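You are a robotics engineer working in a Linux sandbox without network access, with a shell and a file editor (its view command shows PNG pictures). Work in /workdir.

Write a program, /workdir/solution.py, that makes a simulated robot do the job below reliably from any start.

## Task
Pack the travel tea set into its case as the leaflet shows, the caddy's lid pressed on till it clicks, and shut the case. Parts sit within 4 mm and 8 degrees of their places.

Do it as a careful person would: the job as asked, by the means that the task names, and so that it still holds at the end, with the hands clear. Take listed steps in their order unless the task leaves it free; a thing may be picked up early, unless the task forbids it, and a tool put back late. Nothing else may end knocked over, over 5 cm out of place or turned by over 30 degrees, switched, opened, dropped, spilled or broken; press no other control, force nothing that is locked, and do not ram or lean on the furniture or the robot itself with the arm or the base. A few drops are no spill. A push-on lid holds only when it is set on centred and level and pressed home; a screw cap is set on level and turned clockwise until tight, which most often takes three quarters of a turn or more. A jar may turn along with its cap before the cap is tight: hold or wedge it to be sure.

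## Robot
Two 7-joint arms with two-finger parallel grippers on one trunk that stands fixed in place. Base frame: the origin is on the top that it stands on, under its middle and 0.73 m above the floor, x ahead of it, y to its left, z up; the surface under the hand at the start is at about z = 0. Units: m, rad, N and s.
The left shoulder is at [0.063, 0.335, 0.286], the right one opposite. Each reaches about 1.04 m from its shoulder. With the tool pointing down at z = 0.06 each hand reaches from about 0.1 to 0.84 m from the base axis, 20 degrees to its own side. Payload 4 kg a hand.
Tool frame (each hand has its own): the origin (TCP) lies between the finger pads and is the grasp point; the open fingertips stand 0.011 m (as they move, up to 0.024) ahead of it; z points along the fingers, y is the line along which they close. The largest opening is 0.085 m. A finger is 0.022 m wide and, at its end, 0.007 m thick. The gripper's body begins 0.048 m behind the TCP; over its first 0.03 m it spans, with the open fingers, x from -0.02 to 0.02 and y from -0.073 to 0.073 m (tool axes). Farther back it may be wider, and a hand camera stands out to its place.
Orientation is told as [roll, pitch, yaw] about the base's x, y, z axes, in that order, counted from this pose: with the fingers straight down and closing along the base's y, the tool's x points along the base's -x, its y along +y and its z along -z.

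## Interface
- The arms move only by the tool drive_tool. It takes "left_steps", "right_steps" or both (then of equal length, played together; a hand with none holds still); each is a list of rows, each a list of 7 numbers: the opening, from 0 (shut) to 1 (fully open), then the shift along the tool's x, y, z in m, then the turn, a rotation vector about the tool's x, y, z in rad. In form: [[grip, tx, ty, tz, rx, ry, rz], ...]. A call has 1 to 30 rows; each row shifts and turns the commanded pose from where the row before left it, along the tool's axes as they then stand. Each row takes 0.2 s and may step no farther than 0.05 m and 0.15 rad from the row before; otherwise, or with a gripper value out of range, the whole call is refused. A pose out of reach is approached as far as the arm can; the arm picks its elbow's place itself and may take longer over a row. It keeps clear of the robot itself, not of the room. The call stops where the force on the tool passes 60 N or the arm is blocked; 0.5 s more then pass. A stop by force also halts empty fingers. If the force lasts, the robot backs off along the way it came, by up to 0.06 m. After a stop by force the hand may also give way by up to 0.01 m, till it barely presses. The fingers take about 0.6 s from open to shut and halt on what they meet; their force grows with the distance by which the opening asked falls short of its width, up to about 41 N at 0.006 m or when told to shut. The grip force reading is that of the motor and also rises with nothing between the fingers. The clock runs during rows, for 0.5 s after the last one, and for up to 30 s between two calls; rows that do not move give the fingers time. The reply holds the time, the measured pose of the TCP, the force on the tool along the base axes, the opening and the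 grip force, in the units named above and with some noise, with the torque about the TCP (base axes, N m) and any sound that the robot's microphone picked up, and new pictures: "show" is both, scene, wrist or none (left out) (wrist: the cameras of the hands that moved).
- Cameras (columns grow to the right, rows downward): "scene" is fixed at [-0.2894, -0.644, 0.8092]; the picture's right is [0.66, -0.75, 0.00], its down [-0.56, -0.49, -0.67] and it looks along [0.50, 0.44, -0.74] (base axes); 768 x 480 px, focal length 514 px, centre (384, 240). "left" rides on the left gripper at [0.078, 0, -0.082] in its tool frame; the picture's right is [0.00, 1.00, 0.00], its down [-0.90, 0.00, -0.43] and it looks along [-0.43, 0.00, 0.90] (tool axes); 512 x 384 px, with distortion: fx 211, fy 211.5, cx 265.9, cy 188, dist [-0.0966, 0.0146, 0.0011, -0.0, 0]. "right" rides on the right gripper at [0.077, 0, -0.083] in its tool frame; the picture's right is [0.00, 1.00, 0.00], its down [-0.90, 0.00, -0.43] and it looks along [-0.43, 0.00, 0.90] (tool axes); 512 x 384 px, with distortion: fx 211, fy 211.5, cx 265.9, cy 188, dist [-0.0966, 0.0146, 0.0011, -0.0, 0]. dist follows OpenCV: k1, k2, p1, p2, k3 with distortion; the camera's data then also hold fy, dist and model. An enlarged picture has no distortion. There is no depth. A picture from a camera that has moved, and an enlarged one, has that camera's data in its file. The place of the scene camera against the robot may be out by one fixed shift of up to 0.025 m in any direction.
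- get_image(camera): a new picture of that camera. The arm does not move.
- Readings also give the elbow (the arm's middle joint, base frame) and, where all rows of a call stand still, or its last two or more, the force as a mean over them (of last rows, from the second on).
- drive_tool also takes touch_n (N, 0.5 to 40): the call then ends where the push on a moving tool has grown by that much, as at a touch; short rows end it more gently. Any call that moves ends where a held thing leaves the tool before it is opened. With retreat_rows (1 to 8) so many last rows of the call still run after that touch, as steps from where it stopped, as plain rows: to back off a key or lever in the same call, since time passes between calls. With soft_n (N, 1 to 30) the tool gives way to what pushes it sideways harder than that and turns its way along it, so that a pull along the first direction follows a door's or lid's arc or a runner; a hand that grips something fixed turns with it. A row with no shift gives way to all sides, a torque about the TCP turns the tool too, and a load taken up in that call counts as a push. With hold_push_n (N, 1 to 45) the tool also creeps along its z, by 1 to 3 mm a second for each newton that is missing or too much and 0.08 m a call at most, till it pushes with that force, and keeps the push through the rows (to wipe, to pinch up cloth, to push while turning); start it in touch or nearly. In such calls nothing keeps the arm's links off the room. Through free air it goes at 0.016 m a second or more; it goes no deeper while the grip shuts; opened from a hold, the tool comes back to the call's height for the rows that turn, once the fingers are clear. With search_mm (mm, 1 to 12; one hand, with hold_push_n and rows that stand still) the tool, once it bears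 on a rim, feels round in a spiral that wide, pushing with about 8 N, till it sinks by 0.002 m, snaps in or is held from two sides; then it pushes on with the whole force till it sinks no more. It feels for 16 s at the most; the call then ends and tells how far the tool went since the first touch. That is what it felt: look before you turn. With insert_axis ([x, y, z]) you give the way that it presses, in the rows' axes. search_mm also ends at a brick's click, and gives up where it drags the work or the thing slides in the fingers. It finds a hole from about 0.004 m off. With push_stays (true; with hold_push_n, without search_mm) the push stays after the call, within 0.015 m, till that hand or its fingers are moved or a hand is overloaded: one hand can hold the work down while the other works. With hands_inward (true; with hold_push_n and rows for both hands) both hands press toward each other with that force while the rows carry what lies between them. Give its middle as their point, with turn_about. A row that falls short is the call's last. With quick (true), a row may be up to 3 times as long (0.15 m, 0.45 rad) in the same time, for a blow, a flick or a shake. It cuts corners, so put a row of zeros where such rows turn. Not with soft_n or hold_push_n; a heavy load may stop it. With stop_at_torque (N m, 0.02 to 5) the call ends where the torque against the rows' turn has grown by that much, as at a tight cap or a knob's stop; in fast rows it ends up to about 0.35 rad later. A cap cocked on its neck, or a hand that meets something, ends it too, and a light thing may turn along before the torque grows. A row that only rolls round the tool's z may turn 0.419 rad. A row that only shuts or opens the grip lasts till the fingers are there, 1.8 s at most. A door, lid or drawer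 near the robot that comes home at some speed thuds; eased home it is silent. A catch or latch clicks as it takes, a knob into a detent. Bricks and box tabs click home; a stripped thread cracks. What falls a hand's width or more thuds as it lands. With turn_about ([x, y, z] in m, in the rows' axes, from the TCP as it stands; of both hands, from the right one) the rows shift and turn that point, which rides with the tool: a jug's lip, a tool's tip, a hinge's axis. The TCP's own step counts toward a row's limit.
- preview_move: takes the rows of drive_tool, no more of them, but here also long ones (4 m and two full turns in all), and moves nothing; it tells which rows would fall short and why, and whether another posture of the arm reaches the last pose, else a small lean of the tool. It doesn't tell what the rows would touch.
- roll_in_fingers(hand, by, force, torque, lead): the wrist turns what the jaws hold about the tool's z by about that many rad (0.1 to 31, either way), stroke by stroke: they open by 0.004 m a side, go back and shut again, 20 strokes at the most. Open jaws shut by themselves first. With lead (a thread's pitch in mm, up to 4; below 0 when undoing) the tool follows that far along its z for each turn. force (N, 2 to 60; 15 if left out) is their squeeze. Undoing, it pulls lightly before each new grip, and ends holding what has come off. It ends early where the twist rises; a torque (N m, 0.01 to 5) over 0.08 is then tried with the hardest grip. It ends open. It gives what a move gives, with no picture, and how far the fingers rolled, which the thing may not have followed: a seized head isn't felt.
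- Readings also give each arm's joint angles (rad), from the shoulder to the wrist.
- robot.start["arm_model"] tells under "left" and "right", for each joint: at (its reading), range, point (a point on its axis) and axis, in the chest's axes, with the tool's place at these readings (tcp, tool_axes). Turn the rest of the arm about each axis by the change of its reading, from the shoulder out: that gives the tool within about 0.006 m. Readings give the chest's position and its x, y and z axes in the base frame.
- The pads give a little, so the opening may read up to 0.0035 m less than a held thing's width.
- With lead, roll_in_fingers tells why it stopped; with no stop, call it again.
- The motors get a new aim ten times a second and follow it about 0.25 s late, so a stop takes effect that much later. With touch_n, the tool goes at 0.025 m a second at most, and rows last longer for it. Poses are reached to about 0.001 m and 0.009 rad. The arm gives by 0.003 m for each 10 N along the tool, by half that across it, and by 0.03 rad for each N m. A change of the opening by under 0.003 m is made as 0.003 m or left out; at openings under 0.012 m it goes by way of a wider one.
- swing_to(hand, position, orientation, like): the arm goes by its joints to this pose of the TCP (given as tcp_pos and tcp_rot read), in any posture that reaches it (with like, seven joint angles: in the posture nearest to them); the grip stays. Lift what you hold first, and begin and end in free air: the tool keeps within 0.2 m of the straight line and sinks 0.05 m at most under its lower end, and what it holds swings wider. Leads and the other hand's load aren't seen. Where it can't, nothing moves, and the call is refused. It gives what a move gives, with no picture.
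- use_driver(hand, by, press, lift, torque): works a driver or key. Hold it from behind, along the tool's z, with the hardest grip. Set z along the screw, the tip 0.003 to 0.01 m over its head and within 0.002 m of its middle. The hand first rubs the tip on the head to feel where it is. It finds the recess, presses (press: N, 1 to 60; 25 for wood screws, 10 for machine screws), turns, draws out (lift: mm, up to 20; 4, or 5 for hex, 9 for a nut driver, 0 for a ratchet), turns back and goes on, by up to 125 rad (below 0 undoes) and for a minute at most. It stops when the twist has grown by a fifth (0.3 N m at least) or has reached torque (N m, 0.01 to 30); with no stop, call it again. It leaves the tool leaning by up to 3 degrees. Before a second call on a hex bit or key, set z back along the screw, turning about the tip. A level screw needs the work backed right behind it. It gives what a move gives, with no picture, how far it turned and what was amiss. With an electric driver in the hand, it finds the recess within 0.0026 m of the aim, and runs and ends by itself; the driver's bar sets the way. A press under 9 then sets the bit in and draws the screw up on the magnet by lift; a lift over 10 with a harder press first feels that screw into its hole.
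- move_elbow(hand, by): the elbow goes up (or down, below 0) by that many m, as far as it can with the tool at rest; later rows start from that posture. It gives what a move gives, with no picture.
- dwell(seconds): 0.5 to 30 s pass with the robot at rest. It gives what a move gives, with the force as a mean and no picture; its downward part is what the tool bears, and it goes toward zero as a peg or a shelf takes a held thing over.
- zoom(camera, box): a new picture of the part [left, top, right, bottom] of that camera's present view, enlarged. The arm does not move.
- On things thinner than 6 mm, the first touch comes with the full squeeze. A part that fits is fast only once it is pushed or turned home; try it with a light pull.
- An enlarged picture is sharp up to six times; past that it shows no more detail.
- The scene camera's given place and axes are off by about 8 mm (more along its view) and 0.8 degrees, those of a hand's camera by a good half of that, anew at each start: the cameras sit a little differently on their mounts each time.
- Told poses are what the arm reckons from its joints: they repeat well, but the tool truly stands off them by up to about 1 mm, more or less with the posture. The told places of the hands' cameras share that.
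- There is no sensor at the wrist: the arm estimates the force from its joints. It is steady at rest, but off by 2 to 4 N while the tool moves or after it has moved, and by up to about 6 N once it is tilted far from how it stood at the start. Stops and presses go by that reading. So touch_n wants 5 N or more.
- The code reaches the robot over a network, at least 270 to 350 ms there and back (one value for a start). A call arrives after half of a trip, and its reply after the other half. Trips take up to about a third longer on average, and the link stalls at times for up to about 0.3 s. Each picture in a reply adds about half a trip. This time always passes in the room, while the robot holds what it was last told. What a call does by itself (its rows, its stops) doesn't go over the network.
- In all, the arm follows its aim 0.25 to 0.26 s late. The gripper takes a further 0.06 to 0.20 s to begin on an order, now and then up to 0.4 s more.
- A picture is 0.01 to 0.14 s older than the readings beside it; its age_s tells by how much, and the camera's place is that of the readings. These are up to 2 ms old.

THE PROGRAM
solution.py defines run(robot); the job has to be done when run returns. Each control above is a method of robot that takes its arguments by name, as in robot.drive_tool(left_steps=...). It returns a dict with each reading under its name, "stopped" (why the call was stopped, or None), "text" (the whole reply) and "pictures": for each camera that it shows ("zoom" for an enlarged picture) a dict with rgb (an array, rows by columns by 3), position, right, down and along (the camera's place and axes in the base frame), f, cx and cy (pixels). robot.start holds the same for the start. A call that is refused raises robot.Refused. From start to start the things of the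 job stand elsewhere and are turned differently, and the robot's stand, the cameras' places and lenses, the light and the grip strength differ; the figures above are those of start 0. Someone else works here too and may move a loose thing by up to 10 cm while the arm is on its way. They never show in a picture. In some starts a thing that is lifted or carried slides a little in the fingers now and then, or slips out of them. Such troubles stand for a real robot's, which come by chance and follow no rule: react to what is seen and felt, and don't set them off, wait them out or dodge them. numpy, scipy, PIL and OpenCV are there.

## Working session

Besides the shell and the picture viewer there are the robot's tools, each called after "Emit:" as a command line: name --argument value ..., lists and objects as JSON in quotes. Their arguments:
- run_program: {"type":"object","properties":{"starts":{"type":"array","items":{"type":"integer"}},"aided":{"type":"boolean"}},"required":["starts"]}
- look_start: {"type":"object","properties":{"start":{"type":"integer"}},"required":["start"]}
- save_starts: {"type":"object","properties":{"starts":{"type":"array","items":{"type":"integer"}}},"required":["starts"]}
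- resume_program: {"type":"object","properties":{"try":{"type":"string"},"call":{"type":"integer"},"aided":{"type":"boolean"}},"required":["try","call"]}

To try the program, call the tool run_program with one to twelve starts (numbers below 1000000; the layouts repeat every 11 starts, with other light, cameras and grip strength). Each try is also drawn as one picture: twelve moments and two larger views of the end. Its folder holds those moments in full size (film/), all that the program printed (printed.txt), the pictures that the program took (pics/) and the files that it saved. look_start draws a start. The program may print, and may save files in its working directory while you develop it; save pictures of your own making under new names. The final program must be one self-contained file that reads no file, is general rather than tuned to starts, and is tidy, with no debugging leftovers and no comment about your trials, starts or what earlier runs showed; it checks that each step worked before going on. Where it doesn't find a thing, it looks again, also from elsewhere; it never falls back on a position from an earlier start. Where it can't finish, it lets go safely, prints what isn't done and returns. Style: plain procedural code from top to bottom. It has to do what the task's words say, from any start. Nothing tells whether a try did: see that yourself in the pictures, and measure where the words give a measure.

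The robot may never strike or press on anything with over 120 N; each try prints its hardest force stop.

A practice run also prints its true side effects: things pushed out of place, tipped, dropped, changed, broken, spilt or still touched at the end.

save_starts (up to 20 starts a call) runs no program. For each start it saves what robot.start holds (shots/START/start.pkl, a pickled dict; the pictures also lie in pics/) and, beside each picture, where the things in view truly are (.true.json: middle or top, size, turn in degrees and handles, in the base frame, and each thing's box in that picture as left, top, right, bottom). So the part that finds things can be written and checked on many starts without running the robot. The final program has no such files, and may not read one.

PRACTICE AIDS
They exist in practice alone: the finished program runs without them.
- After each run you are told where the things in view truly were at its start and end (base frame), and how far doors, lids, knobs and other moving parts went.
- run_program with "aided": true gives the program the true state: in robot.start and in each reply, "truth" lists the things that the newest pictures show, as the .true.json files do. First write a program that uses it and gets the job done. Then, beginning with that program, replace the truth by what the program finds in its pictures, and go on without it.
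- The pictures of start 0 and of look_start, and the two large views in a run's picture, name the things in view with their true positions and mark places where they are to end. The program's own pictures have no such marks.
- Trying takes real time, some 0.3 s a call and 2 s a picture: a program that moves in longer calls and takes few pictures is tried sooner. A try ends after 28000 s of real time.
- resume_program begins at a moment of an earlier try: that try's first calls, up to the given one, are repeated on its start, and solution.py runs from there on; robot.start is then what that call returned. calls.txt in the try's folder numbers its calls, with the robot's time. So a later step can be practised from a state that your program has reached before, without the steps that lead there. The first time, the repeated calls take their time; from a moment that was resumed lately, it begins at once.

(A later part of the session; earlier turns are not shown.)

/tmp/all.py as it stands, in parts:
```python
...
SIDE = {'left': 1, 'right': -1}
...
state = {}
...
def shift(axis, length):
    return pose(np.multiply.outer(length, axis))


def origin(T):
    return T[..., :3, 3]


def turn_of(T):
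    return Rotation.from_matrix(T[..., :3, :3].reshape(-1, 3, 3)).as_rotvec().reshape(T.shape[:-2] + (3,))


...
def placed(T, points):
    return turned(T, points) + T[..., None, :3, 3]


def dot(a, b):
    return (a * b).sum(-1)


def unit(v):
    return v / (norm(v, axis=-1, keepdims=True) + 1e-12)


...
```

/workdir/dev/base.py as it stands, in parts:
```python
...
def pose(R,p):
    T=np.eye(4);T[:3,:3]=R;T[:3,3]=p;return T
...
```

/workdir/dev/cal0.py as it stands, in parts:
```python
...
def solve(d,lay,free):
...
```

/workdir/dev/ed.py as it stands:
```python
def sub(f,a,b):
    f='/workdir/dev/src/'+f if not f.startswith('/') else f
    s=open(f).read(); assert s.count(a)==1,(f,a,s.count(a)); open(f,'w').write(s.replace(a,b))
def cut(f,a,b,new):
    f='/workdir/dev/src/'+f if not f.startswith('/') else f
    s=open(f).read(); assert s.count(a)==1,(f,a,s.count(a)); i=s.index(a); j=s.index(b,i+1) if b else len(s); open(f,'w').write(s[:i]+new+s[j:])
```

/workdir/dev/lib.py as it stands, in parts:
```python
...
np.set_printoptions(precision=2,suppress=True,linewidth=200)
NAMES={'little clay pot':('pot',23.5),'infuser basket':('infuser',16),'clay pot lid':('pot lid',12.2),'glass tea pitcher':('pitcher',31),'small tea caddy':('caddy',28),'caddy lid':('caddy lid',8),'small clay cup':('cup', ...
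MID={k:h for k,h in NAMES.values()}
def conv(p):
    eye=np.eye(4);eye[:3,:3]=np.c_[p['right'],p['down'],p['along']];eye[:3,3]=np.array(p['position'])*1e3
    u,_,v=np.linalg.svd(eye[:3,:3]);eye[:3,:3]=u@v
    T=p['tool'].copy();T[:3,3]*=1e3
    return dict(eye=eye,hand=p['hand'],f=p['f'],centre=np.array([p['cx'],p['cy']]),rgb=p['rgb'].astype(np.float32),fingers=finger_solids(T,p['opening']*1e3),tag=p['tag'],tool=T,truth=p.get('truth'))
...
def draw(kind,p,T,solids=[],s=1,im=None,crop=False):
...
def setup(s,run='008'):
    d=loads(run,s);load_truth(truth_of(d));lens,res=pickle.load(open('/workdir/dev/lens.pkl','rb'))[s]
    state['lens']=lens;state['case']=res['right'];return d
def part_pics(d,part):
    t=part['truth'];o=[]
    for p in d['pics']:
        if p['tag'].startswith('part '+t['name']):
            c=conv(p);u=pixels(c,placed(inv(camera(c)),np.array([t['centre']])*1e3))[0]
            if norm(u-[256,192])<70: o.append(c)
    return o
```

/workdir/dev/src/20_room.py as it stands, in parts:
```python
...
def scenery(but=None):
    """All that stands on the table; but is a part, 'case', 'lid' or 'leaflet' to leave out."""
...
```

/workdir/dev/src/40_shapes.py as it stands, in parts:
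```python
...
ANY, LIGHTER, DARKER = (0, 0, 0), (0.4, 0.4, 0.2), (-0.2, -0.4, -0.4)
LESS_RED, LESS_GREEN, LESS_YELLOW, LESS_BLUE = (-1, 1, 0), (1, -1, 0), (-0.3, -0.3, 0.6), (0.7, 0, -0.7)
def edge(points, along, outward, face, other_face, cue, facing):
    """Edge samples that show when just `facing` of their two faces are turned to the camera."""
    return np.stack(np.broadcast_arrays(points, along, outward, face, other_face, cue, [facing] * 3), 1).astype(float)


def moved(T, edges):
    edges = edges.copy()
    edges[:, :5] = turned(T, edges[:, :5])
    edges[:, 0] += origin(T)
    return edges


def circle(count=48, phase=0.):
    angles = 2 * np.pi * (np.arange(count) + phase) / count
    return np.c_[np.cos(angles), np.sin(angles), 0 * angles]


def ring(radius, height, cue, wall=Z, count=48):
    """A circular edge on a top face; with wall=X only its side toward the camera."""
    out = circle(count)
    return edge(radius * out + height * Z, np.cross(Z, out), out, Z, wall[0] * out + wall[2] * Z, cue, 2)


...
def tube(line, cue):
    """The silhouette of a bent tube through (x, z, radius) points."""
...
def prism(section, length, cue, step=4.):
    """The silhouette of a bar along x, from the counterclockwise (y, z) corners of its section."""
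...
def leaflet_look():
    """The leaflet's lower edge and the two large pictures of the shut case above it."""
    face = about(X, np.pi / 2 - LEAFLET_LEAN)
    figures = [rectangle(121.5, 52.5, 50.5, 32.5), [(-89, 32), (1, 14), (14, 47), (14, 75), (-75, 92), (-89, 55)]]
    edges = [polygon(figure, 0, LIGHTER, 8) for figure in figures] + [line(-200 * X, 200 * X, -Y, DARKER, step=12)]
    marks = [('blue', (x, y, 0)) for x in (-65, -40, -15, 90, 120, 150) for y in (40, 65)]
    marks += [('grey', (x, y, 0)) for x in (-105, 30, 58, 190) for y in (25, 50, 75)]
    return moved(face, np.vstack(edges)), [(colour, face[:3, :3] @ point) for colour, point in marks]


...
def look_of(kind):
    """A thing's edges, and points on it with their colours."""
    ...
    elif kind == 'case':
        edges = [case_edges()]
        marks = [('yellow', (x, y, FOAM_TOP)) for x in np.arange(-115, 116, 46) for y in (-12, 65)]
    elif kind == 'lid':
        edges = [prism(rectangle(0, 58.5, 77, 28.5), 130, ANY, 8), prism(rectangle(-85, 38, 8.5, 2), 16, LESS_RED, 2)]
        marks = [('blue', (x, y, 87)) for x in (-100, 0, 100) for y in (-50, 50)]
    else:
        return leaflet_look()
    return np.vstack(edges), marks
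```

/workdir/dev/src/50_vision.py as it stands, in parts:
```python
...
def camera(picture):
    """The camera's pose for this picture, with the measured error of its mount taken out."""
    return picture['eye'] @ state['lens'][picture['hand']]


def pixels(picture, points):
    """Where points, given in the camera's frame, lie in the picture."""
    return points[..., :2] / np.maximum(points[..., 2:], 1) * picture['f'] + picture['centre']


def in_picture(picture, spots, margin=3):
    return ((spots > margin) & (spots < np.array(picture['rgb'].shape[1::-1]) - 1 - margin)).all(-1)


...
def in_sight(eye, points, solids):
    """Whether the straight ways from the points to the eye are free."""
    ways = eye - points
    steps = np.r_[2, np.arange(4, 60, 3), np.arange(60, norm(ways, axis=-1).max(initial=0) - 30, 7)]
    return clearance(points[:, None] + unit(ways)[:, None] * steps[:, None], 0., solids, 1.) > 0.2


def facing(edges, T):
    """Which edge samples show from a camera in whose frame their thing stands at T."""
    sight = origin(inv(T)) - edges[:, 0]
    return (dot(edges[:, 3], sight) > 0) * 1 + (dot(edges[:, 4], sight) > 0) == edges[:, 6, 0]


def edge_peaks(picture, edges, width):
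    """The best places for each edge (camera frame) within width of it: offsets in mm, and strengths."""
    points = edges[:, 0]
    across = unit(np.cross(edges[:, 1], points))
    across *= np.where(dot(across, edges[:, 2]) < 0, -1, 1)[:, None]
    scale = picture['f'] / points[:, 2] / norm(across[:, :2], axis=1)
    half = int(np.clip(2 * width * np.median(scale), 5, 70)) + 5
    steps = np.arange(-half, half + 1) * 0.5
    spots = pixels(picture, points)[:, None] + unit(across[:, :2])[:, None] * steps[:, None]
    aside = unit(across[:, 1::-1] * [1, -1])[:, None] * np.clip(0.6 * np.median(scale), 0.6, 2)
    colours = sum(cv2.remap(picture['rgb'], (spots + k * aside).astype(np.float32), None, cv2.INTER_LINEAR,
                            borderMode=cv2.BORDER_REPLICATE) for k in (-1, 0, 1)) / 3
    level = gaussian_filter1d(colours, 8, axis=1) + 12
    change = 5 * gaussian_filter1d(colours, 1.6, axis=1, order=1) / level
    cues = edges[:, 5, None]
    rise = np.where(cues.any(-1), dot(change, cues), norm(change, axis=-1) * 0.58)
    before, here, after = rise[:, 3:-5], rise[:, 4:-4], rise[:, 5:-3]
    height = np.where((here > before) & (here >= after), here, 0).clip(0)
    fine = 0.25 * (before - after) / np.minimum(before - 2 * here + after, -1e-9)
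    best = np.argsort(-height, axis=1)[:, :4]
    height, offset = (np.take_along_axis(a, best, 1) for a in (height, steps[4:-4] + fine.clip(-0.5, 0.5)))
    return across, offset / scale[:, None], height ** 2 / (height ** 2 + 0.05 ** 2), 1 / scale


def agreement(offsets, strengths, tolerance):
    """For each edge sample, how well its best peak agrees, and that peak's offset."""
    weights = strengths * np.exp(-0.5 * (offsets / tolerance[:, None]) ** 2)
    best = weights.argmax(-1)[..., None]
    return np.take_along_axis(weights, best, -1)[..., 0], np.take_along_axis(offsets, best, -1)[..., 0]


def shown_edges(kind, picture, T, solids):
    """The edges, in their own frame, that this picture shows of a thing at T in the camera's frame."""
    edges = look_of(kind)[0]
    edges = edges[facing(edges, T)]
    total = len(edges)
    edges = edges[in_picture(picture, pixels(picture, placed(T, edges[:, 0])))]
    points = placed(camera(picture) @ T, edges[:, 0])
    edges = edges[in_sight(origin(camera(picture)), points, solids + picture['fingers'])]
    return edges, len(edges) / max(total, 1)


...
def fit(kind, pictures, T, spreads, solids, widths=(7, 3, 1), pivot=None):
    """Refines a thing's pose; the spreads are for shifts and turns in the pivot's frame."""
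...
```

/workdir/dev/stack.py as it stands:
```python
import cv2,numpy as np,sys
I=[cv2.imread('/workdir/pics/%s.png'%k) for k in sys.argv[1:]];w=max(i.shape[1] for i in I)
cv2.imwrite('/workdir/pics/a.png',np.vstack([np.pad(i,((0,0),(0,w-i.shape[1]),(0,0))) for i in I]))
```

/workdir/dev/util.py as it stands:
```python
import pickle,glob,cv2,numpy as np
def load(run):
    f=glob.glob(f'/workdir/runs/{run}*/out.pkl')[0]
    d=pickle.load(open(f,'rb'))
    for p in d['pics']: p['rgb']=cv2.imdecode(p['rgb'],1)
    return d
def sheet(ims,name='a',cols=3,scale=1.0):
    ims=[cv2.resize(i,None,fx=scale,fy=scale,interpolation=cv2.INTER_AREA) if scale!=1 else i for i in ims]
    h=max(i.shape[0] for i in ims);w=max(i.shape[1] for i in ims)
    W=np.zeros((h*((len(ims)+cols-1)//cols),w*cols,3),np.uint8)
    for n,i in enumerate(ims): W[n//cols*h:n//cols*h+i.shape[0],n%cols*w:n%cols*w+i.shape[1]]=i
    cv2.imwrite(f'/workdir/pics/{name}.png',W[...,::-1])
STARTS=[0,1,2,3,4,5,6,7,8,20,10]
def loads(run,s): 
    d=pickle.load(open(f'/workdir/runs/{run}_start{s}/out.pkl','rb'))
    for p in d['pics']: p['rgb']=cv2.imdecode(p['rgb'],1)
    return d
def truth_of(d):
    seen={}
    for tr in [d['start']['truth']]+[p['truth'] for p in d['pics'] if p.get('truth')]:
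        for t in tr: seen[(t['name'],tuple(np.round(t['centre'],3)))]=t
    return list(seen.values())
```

View /workdir/pics/a.png

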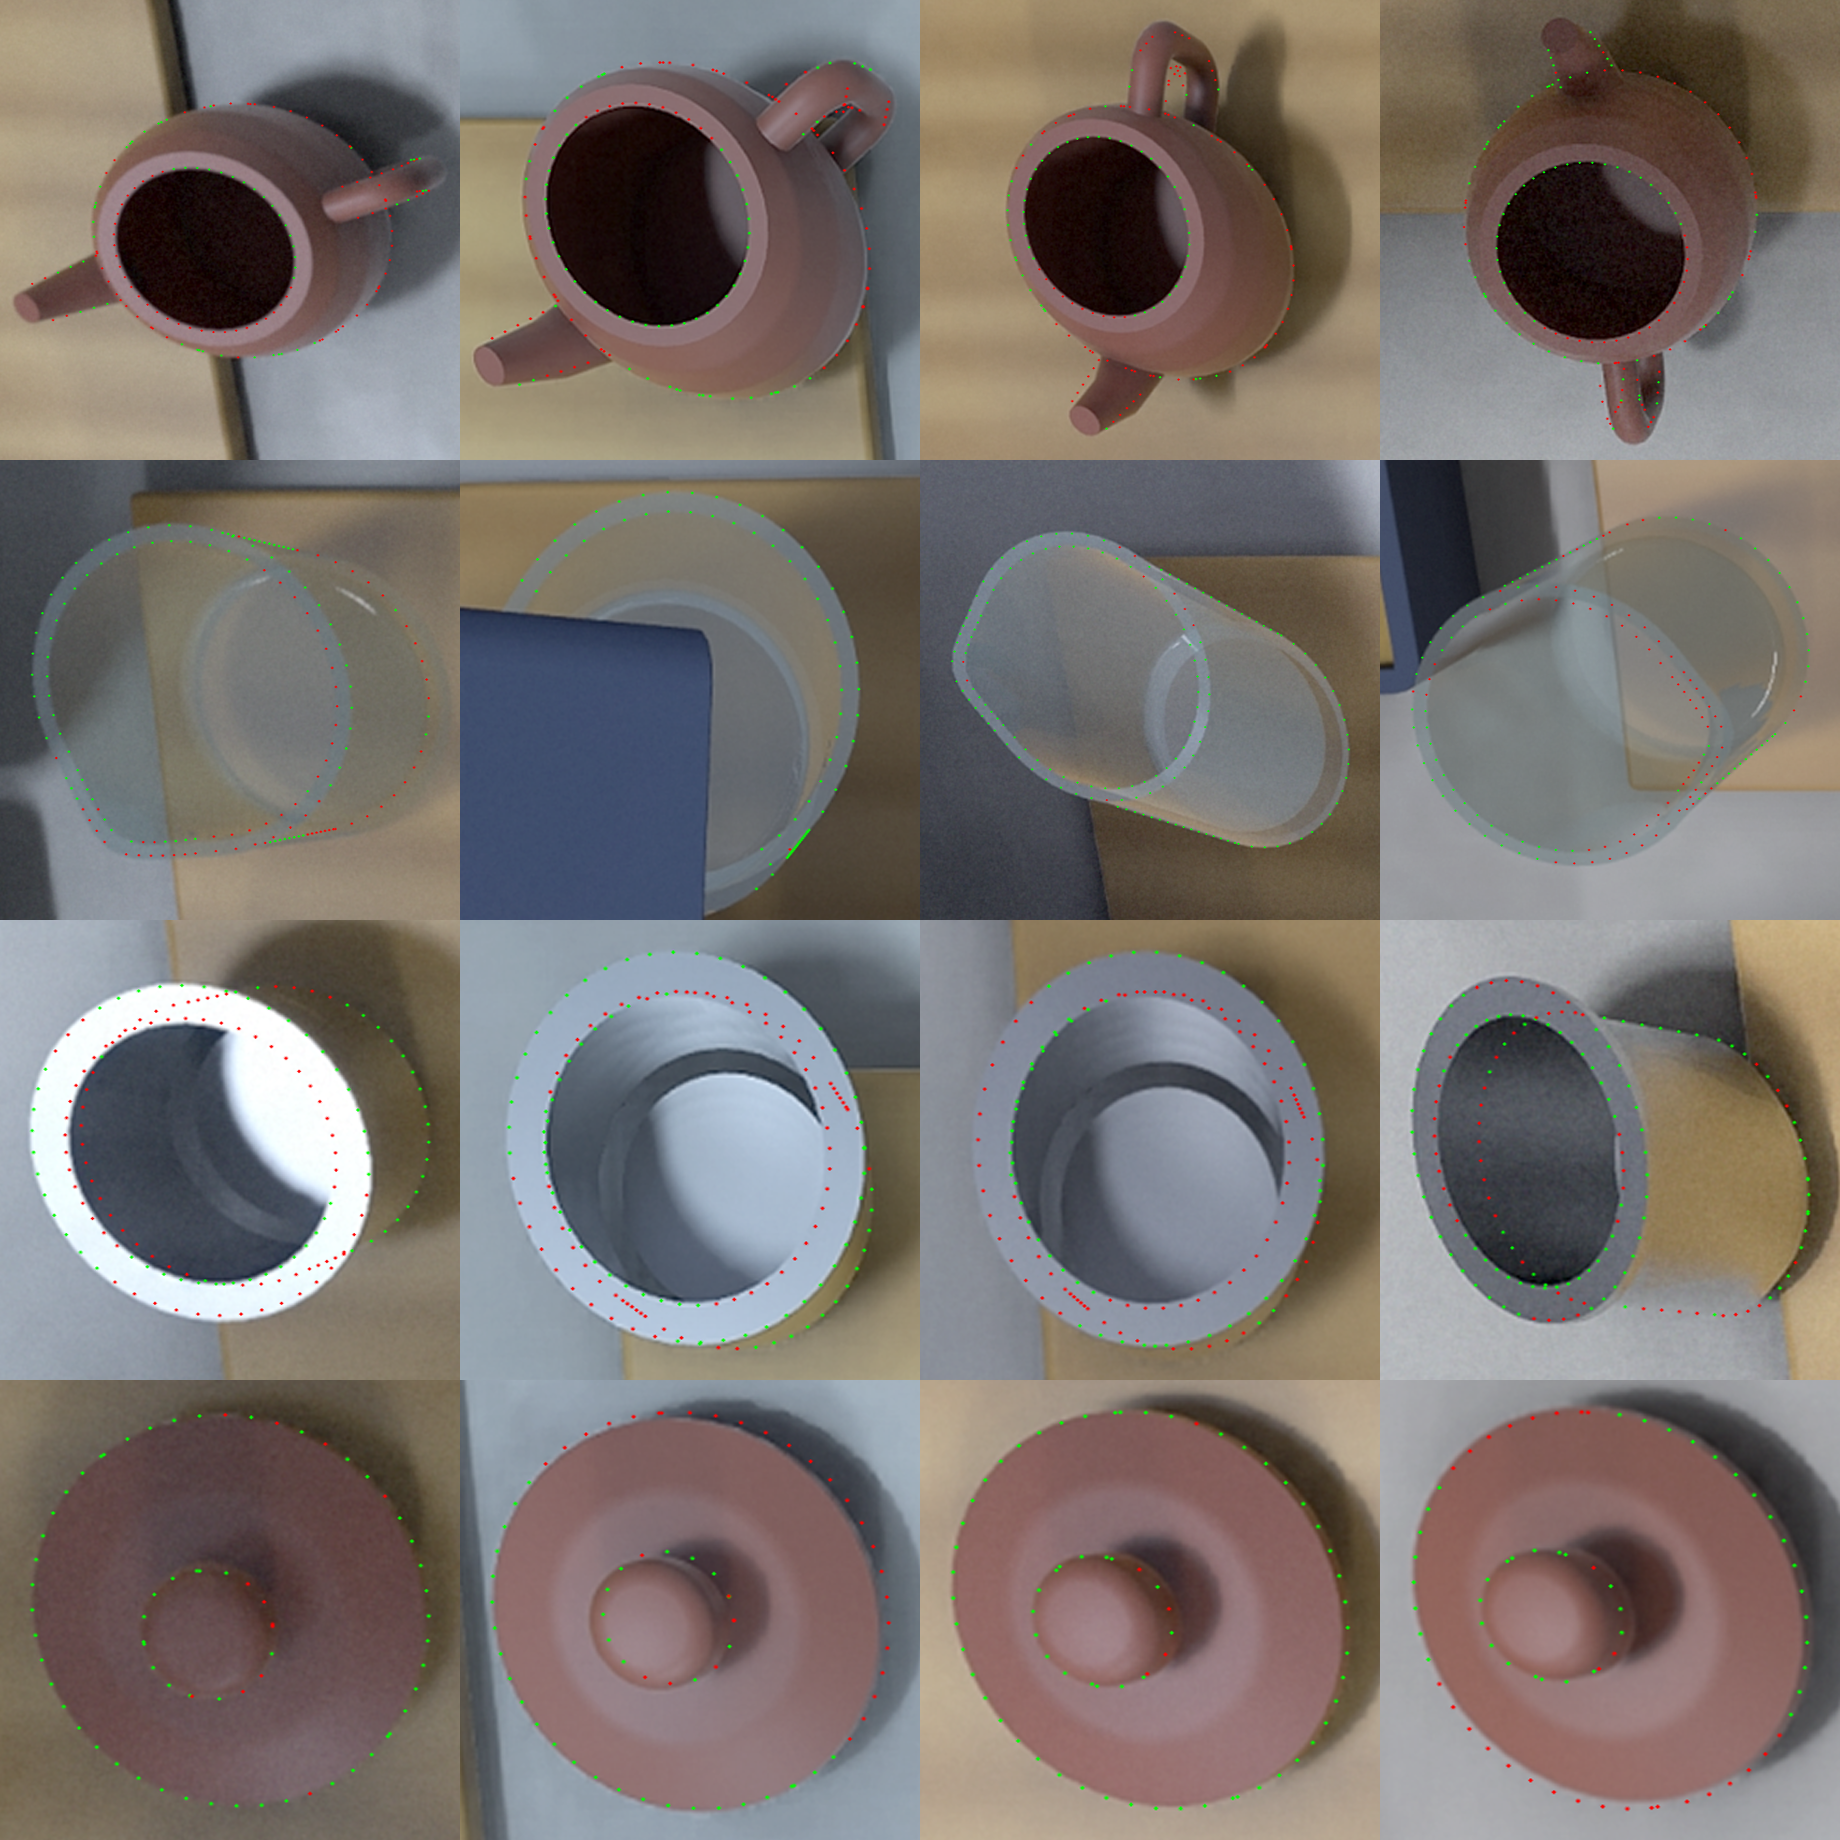

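```bash
cd /workdir/dev; python - <<'EOF'
from ed import *
cut('50_vision.py','def facing(','def edge_peaks','''def facing(kind, T):
    """The edge samples of a thing that face a camera in whose frame it stands at T."""
    edges, _, discs = look_of(kind)
    sight = origin(inv(T)) - edges[:, 0]
    shows = (dot(edges[:, 3], sight) > 0) * 1 + (dot(edges[:, 4], sight) > 0) == edges[:, 6, 0]
    for radius, height in discs:
        share = (height - edges[:, 0, 2]) / sight[:, 2]
        shows &= (share <= 0) | (norm((edges[:, 0] + share[:, None] * sight)[:, :2], axis=1) > radius)
    return np.flatnonzero(shows)


''')
sub('50_vision.py',"""    edges = look_of(kind)[0]
    edges = edges[facing(edges, T)]
""","""    edges = look_of(kind)[0][facing(kind, T)]
""")
sub('40_shapes.py',"for colour, point in marks]\n","for colour, point in marks], []\n")
sub('40_shapes.py',"return np.vstack(edges), marks\n","return np.vstack(edges), marks, []\n")
EOF
cat > tshape.py <<'EOF'
import lib
from lib import *
FIX=[None]
def outline(profile,cue,count=48):
    profile, out = np.array(profile, float), circle(count)
    slopes = unit(np.vstack([(1, 0), np.diff(profile, axis=0), (-1, 0)]));edges = []
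    for k, (radius, height) in enumerate(profile):
        edges.append(edge(radius * out + height * Z, np.cross(Z, out), out, *[dz * out - dr * Z for dr, dz in slopes[k:k + 2]], cue, 1))
    for a, b, (dr, dz) in zip(profile, profile[1:], slopes[1:]):
        faces = [dz * circle(count, phase) - dr * Z for phase in (-0.5, 0.5)]
        for radius, height in a + np.outer((np.arange(4) + 0.5) / 4, b - a):
            edges.append(edge(radius * out + height * Z, dr * out + dz * Z, out, *faces, cue, 1))
    return np.vstack(edges)
def line(a, b, outward, cue, faces=(Z, Z), facing=2, step=4.):
    a, b = np.array(a, float), np.array(b, float);count=24 if norm(b-a)>50 else 3
    return edge(a + np.outer((np.arange(count) + 0.5) / count, b - a), unit(b - a), outward, *faces, cue, facing)
lib.outline=outline;lib.line=line
def sring(radius,height,A,W,E):
    edges, angles = ring(radius, height, ANY, count=96), 2 * np.pi * np.arange(96) / 96
    edges[:, 0] += A * np.maximum(1 - np.abs(angles - np.pi) / (W/30), 0)[:, None] ** (E/5) * circle(96)
    edges[:, 1] = unit(np.roll(edges[:, 0], -1, 0) - np.roll(edges[:, 0], 1, 0));return edges[np.arange(96)!=48]
SH={
'pot':([20,26.5,8,29,17,29,30,26,40,21.7,18.7, -29,27,6,-37,34,5,-43,45,3.6, 28,39,37,39,43,31,42,21,36,14,3.6],
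   lambda v:([outline([(v[0],0),(v[1],v[2]),(v[3],v[4]),(v[5],v[6]),(v[7],v[8]),(v[9],47)],ANY),ring(v[10],47,LIGHTER),ring(v[9],47,ANY,X*.8+Z*.6),tube([v[11:14],v[14:17],v[17:20]],ANY),tube([(*v[20+2*i:22+2*i],v[30]) for i in range(5)],ANY)],[(28,30),(25,40),(21,46.5)])),
'infuser':([20.5,16.5,18,3,15,30.5],lambda v:([outline([(v[0],v[5]),(v[0],32)],ANY),ring(v[0],32,ANY,X),ring(v[1],32,LIGHTER),outline([(v[4],0),(v[2],v[3]),(v[2],30)],ANY)],[(20.3,30.4)])),
'pot lid':([21.5,6.5,21.5,9,12,13,4.5,15,7,18,7,21,4,24.5],lambda v:([outline([v[0:2],v[2:4]],ANY),ring(v[4],v[5],ANY),outline(np.reshape(v[6:],(-1,2)),ANY,16)],[])),
'pitcher':([24.8,22.5,4.7,4.7,18.6,8.5,22,3,24.8],lambda v:([sring(v[0],62,v[2],v[4],v[5]),sring(v[1],62,v[3],v[4],v[5]),(lambda e:e[:96].tolist()+e[144:].tolist())(outline([(v[6],0),(v[8],v[7]),(v[8],50)],ANY))],[])),
'caddy':([21,1,22,44,19.3,17.5],lambda v:([outline([(v[0],0),(v[2],v[1]),(v[2],v[3])],LESS_GREEN),ring(v[2],v[3],ANY,X),ring(v[5],56,ANY),ring(v[4],56,ANY)],[(19.3,55.9),(19.3,50)])),
'caddy lid':([22.2,14.5,20.7],lambda v:([outline([(v[0],0),(v[0],v[1]),(v[2],16)],ANY)],[])),
'cup':([15,16.5,4,25,24,20,15],lambda v:([outline([(v[1],v[2]),(v[5],v[6]),(v[3],32)],ANY),ring(v[4],32,DARKER,count=64)],[])),
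'scoop':([13,8,5.5,9.8,9.3,4.2,3.2,46],lambda v:([prism([(-v[0],15),(-v[0],v[1]),(-v[2],0),(v[2],0),(v[0],v[1]),(v[0],15),(v[3],15),(v[3],v[4]),(v[5],v[6]),(-v[5],v[6]),(-v[3],v[4]),(-v[3],15)],v[7],ANY)],[])),
}
SHORT={'pot':'pot','cup':'cup','plid':'pot lid','inf':'infuser','pit':'pitcher','cad':'caddy','clid':'caddy lid','scoop':'scoop'}
kind=sys.argv[1];v0,fn=SH[kind];v0=np.array(v0,float);v=v0.copy();data=[]
for s in STARTS:
    d=setup(s)
    for part in [p for p in state['parts'] if p['kind']==kind and p['truth']['tilt']<1]:
        for p in part_pics(d,part):
            p['eye']=camera(p);data.append([p,part['pose'],part['pose'],scenery(part),[.8,.8,.6,.004,.004,.015]])
setup(10);d=loads('009',10)
for p in d['pics']:
    if p['tag'].startswith('held') and SHORT[p['tag'][5:]]==kind:
        p=conv(p);p['eye']=camera(p);t=[t for t in p['truth'] if NAMES.get(t['name'],[0])[0]==kind and t['centre'][2]>0.08][0]
        T=pose(np.array(t['centre'])*1e3,Z*np.radians(t['yaw']))@shift(Z,-MID[kind])
        for _ in range(3): data.append([p,T,T,[],[.8,.8,.8,.02,.02,.02]])
state['lens']={h:np.eye(4) for h in SIDE}
for it in range(7):
    e,discs=fn(v);E=np.vstack(e);lib.look_of=lambda k:(E,[],discs)
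    dE=np.array([(np.vstack(fn(v+0.01*u)[0])[:,0]-E[:,0])*100 for u in np.eye(len(v))])
    A=np.eye(len(v))/1.5**2;b=(v0-v)/1.5**2;scores=[]
    for rec in data:
        p,T0,T,sol,sp=rec
        T,sc,sh=fit(kind,[p],T0,sp,sol,(3,1.6,1));rec[2]=T;scores.append(sc)
        if sh<0.8: continue
        C=inv(camera(p))@T;idx=facing(kind,C);idx=idx[in_picture(p,pixels(p,placed(C,E[idx,0])))];idx=idx[in_sight(origin(camera(p)),placed(T,E[idx,0]),sol+p['fingers'])]
        a,o,st,px=edge_peaks(p,moved(C,E[idx]),2);w,r=agreement(o,st,0*px+(0.9 if it<3 else 0.45));al=a@C[:3,:3];w=w/0.3**2/2
        Js=dot(dE[:,idx],al).T;Jp=np.c_[al,np.cross(E[idx,0],al)];D=inv(T0)@T;x=np.r_[origin(D),turn_of(D)];L=np.diag(1/np.array(sp)**2)
        H=inv((Jp.T*w)@Jp+L);B=(Js.T*w)@Jp;A+=(Js.T*w)@Js-B@H@B.T;b+=(Js.T*w)@r-B@H@((Jp.T*w)@r-L@x)
    v=v+np.linalg.solve(A,b)
print(kind,len(data),'score',np.median(scores).round(2),np.min(scores).round(2),'held',round(scores[-1],2),'\n ',v,'\n sd',np.sqrt(np.diag(inv(A))))
ang=[np.arccos(unit(origin(camera(r[0]))-origin(r[2]))[2]) for r in data[:-3]];o=np.argsort(ang)
sheet([draw(kind,data[i][0],data[i][2],data[i][3],s=2,crop=460) for i in (o[0],o[len(o)//2],o[-2],-1)],name=kind.replace(' ',''),cols=4)
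EOF
(for k in pot pitcher infuser "pot lid"; do python tshape.py "$k"; done > /tmp/o1 2>&1 &  for k in caddy "caddy lid" cup scoop; do python tshape.py "$k"; done > /tmp/o2 2>&1; wait); cat /tmp/o1 /tmp/o2; python stack.py pot pitcher infuser potlid
```

```text
pot 23 score 0.85 0.19 held 0.85 
  [ 20.    26.91   8.35  28.81  15.85  28.94  28.6   25.92  40.73  21.96  18.4  -29.64  26.23   6.32 -35.8   30.94   5.29 -43.38  44.76   3.38  28.03  38.52  38.04  39.07  43.16  34.35  43.25  18.69
  37.57  12.61   3.59] 
 sd [1.5  0.16 0.46 0.05 0.34 0.04 0.28 0.1  0.25 0.02 0.02 1.19 0.92 0.21 0.36 0.54 0.09 0.73 1.31 0.19 1.5  0.3  0.36 0.29 0.12 0.31 0.12 0.43 1.02 1.13 0.02]
pitcher 24 score 0.79 0.59 held 0.59 
  [25.38 22.89  4.62  4.17 17.76  7.63 22.    2.97 25.02] 
 sd [0.02 0.02 0.1  0.1  0.67 0.56 1.5  0.19 0.03]
infuser 16 score 0.84 0.16 held 0.84 
  [21.   16.26 17.85  4.48 15.   31.93] 
 sd [0.02 0.02 0.07 0.28 1.5  0.15]
pot lid 25 score 0.58 0.16 held 0.74 
  [21.35  6.97 21.47  9.57 12.05 12.93  4.5  15.    6.91 17.36  6.96 22.23  4.   24.5 ] 
 sd [0.05 0.42 0.03 0.4  0.03 0.39 1.5  1.5  0.05 0.43 0.05 0.42 1.5  1.5 ]
caddy 19 score 0.87 0.77 held 0.8 
  [21.    1.49 21.85 43.81 19.   17.42] 
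 sd [1.5  0.18 0.02 0.1  0.02 0.02]
caddy lid 18 score 0.88 0.8 held 0.97 
  [22.03 13.95 20.7 ] 
 sd [0.03 0.23 1.5 ]
cup 76 score 0.92 0.12 held 0.9 
  [15.   16.37  4.47 24.97 23.82 20.03 15.81] 
 sd [1.5  0.13 0.32 0.01 0.01 0.42 1.33]
scoop 15 score 0.79 0.63 held 0.71 
  [13.04  9.68  8.79 10.11  8.6   5.5   3.96 45.67] 
 sd [0.03 0.21 0.24 0.03 0.14 0.36 0.25 0.04]
```

View /workdir/pics/a.png

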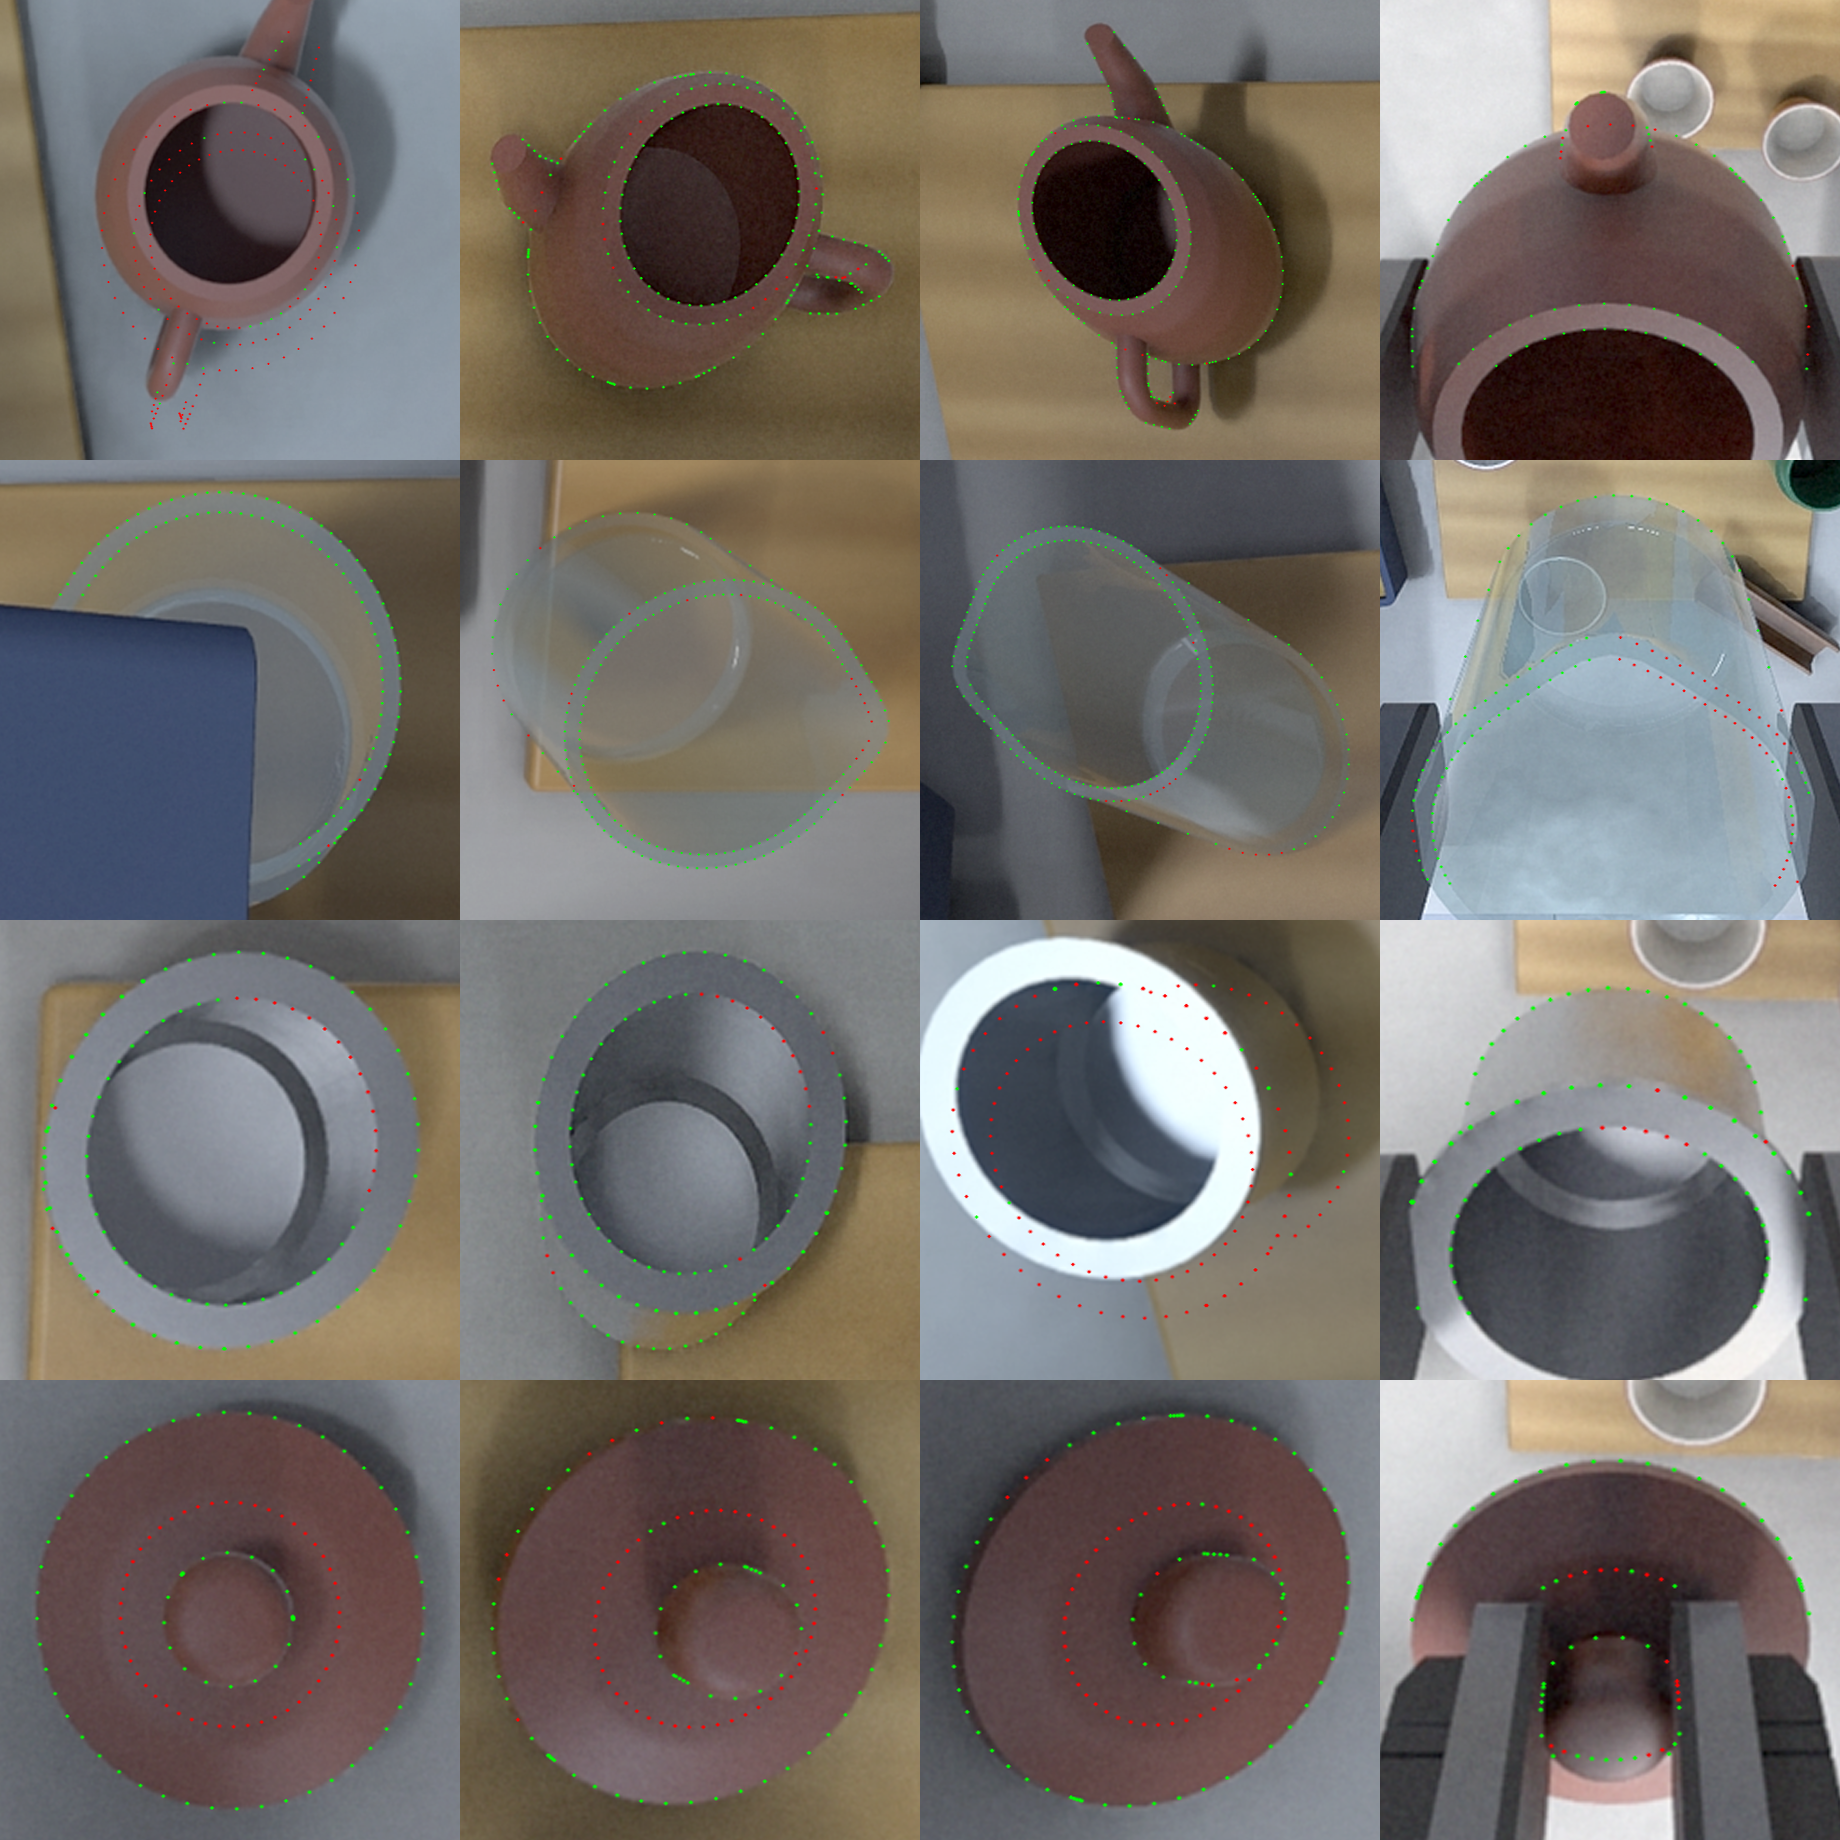

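```bash
cd /workdir/dev; python stack.py caddy caddylid cup scoop; python -c "
import cv2
i=cv2.imread('/workdir/pics/a.png');cv2.imwrite('/workdir/pics/a.png',cv2.resize(i,None,fx=.8,fy=.8,interpolation=cv2.INTER_AREA))"
```

```text
(no output)
```

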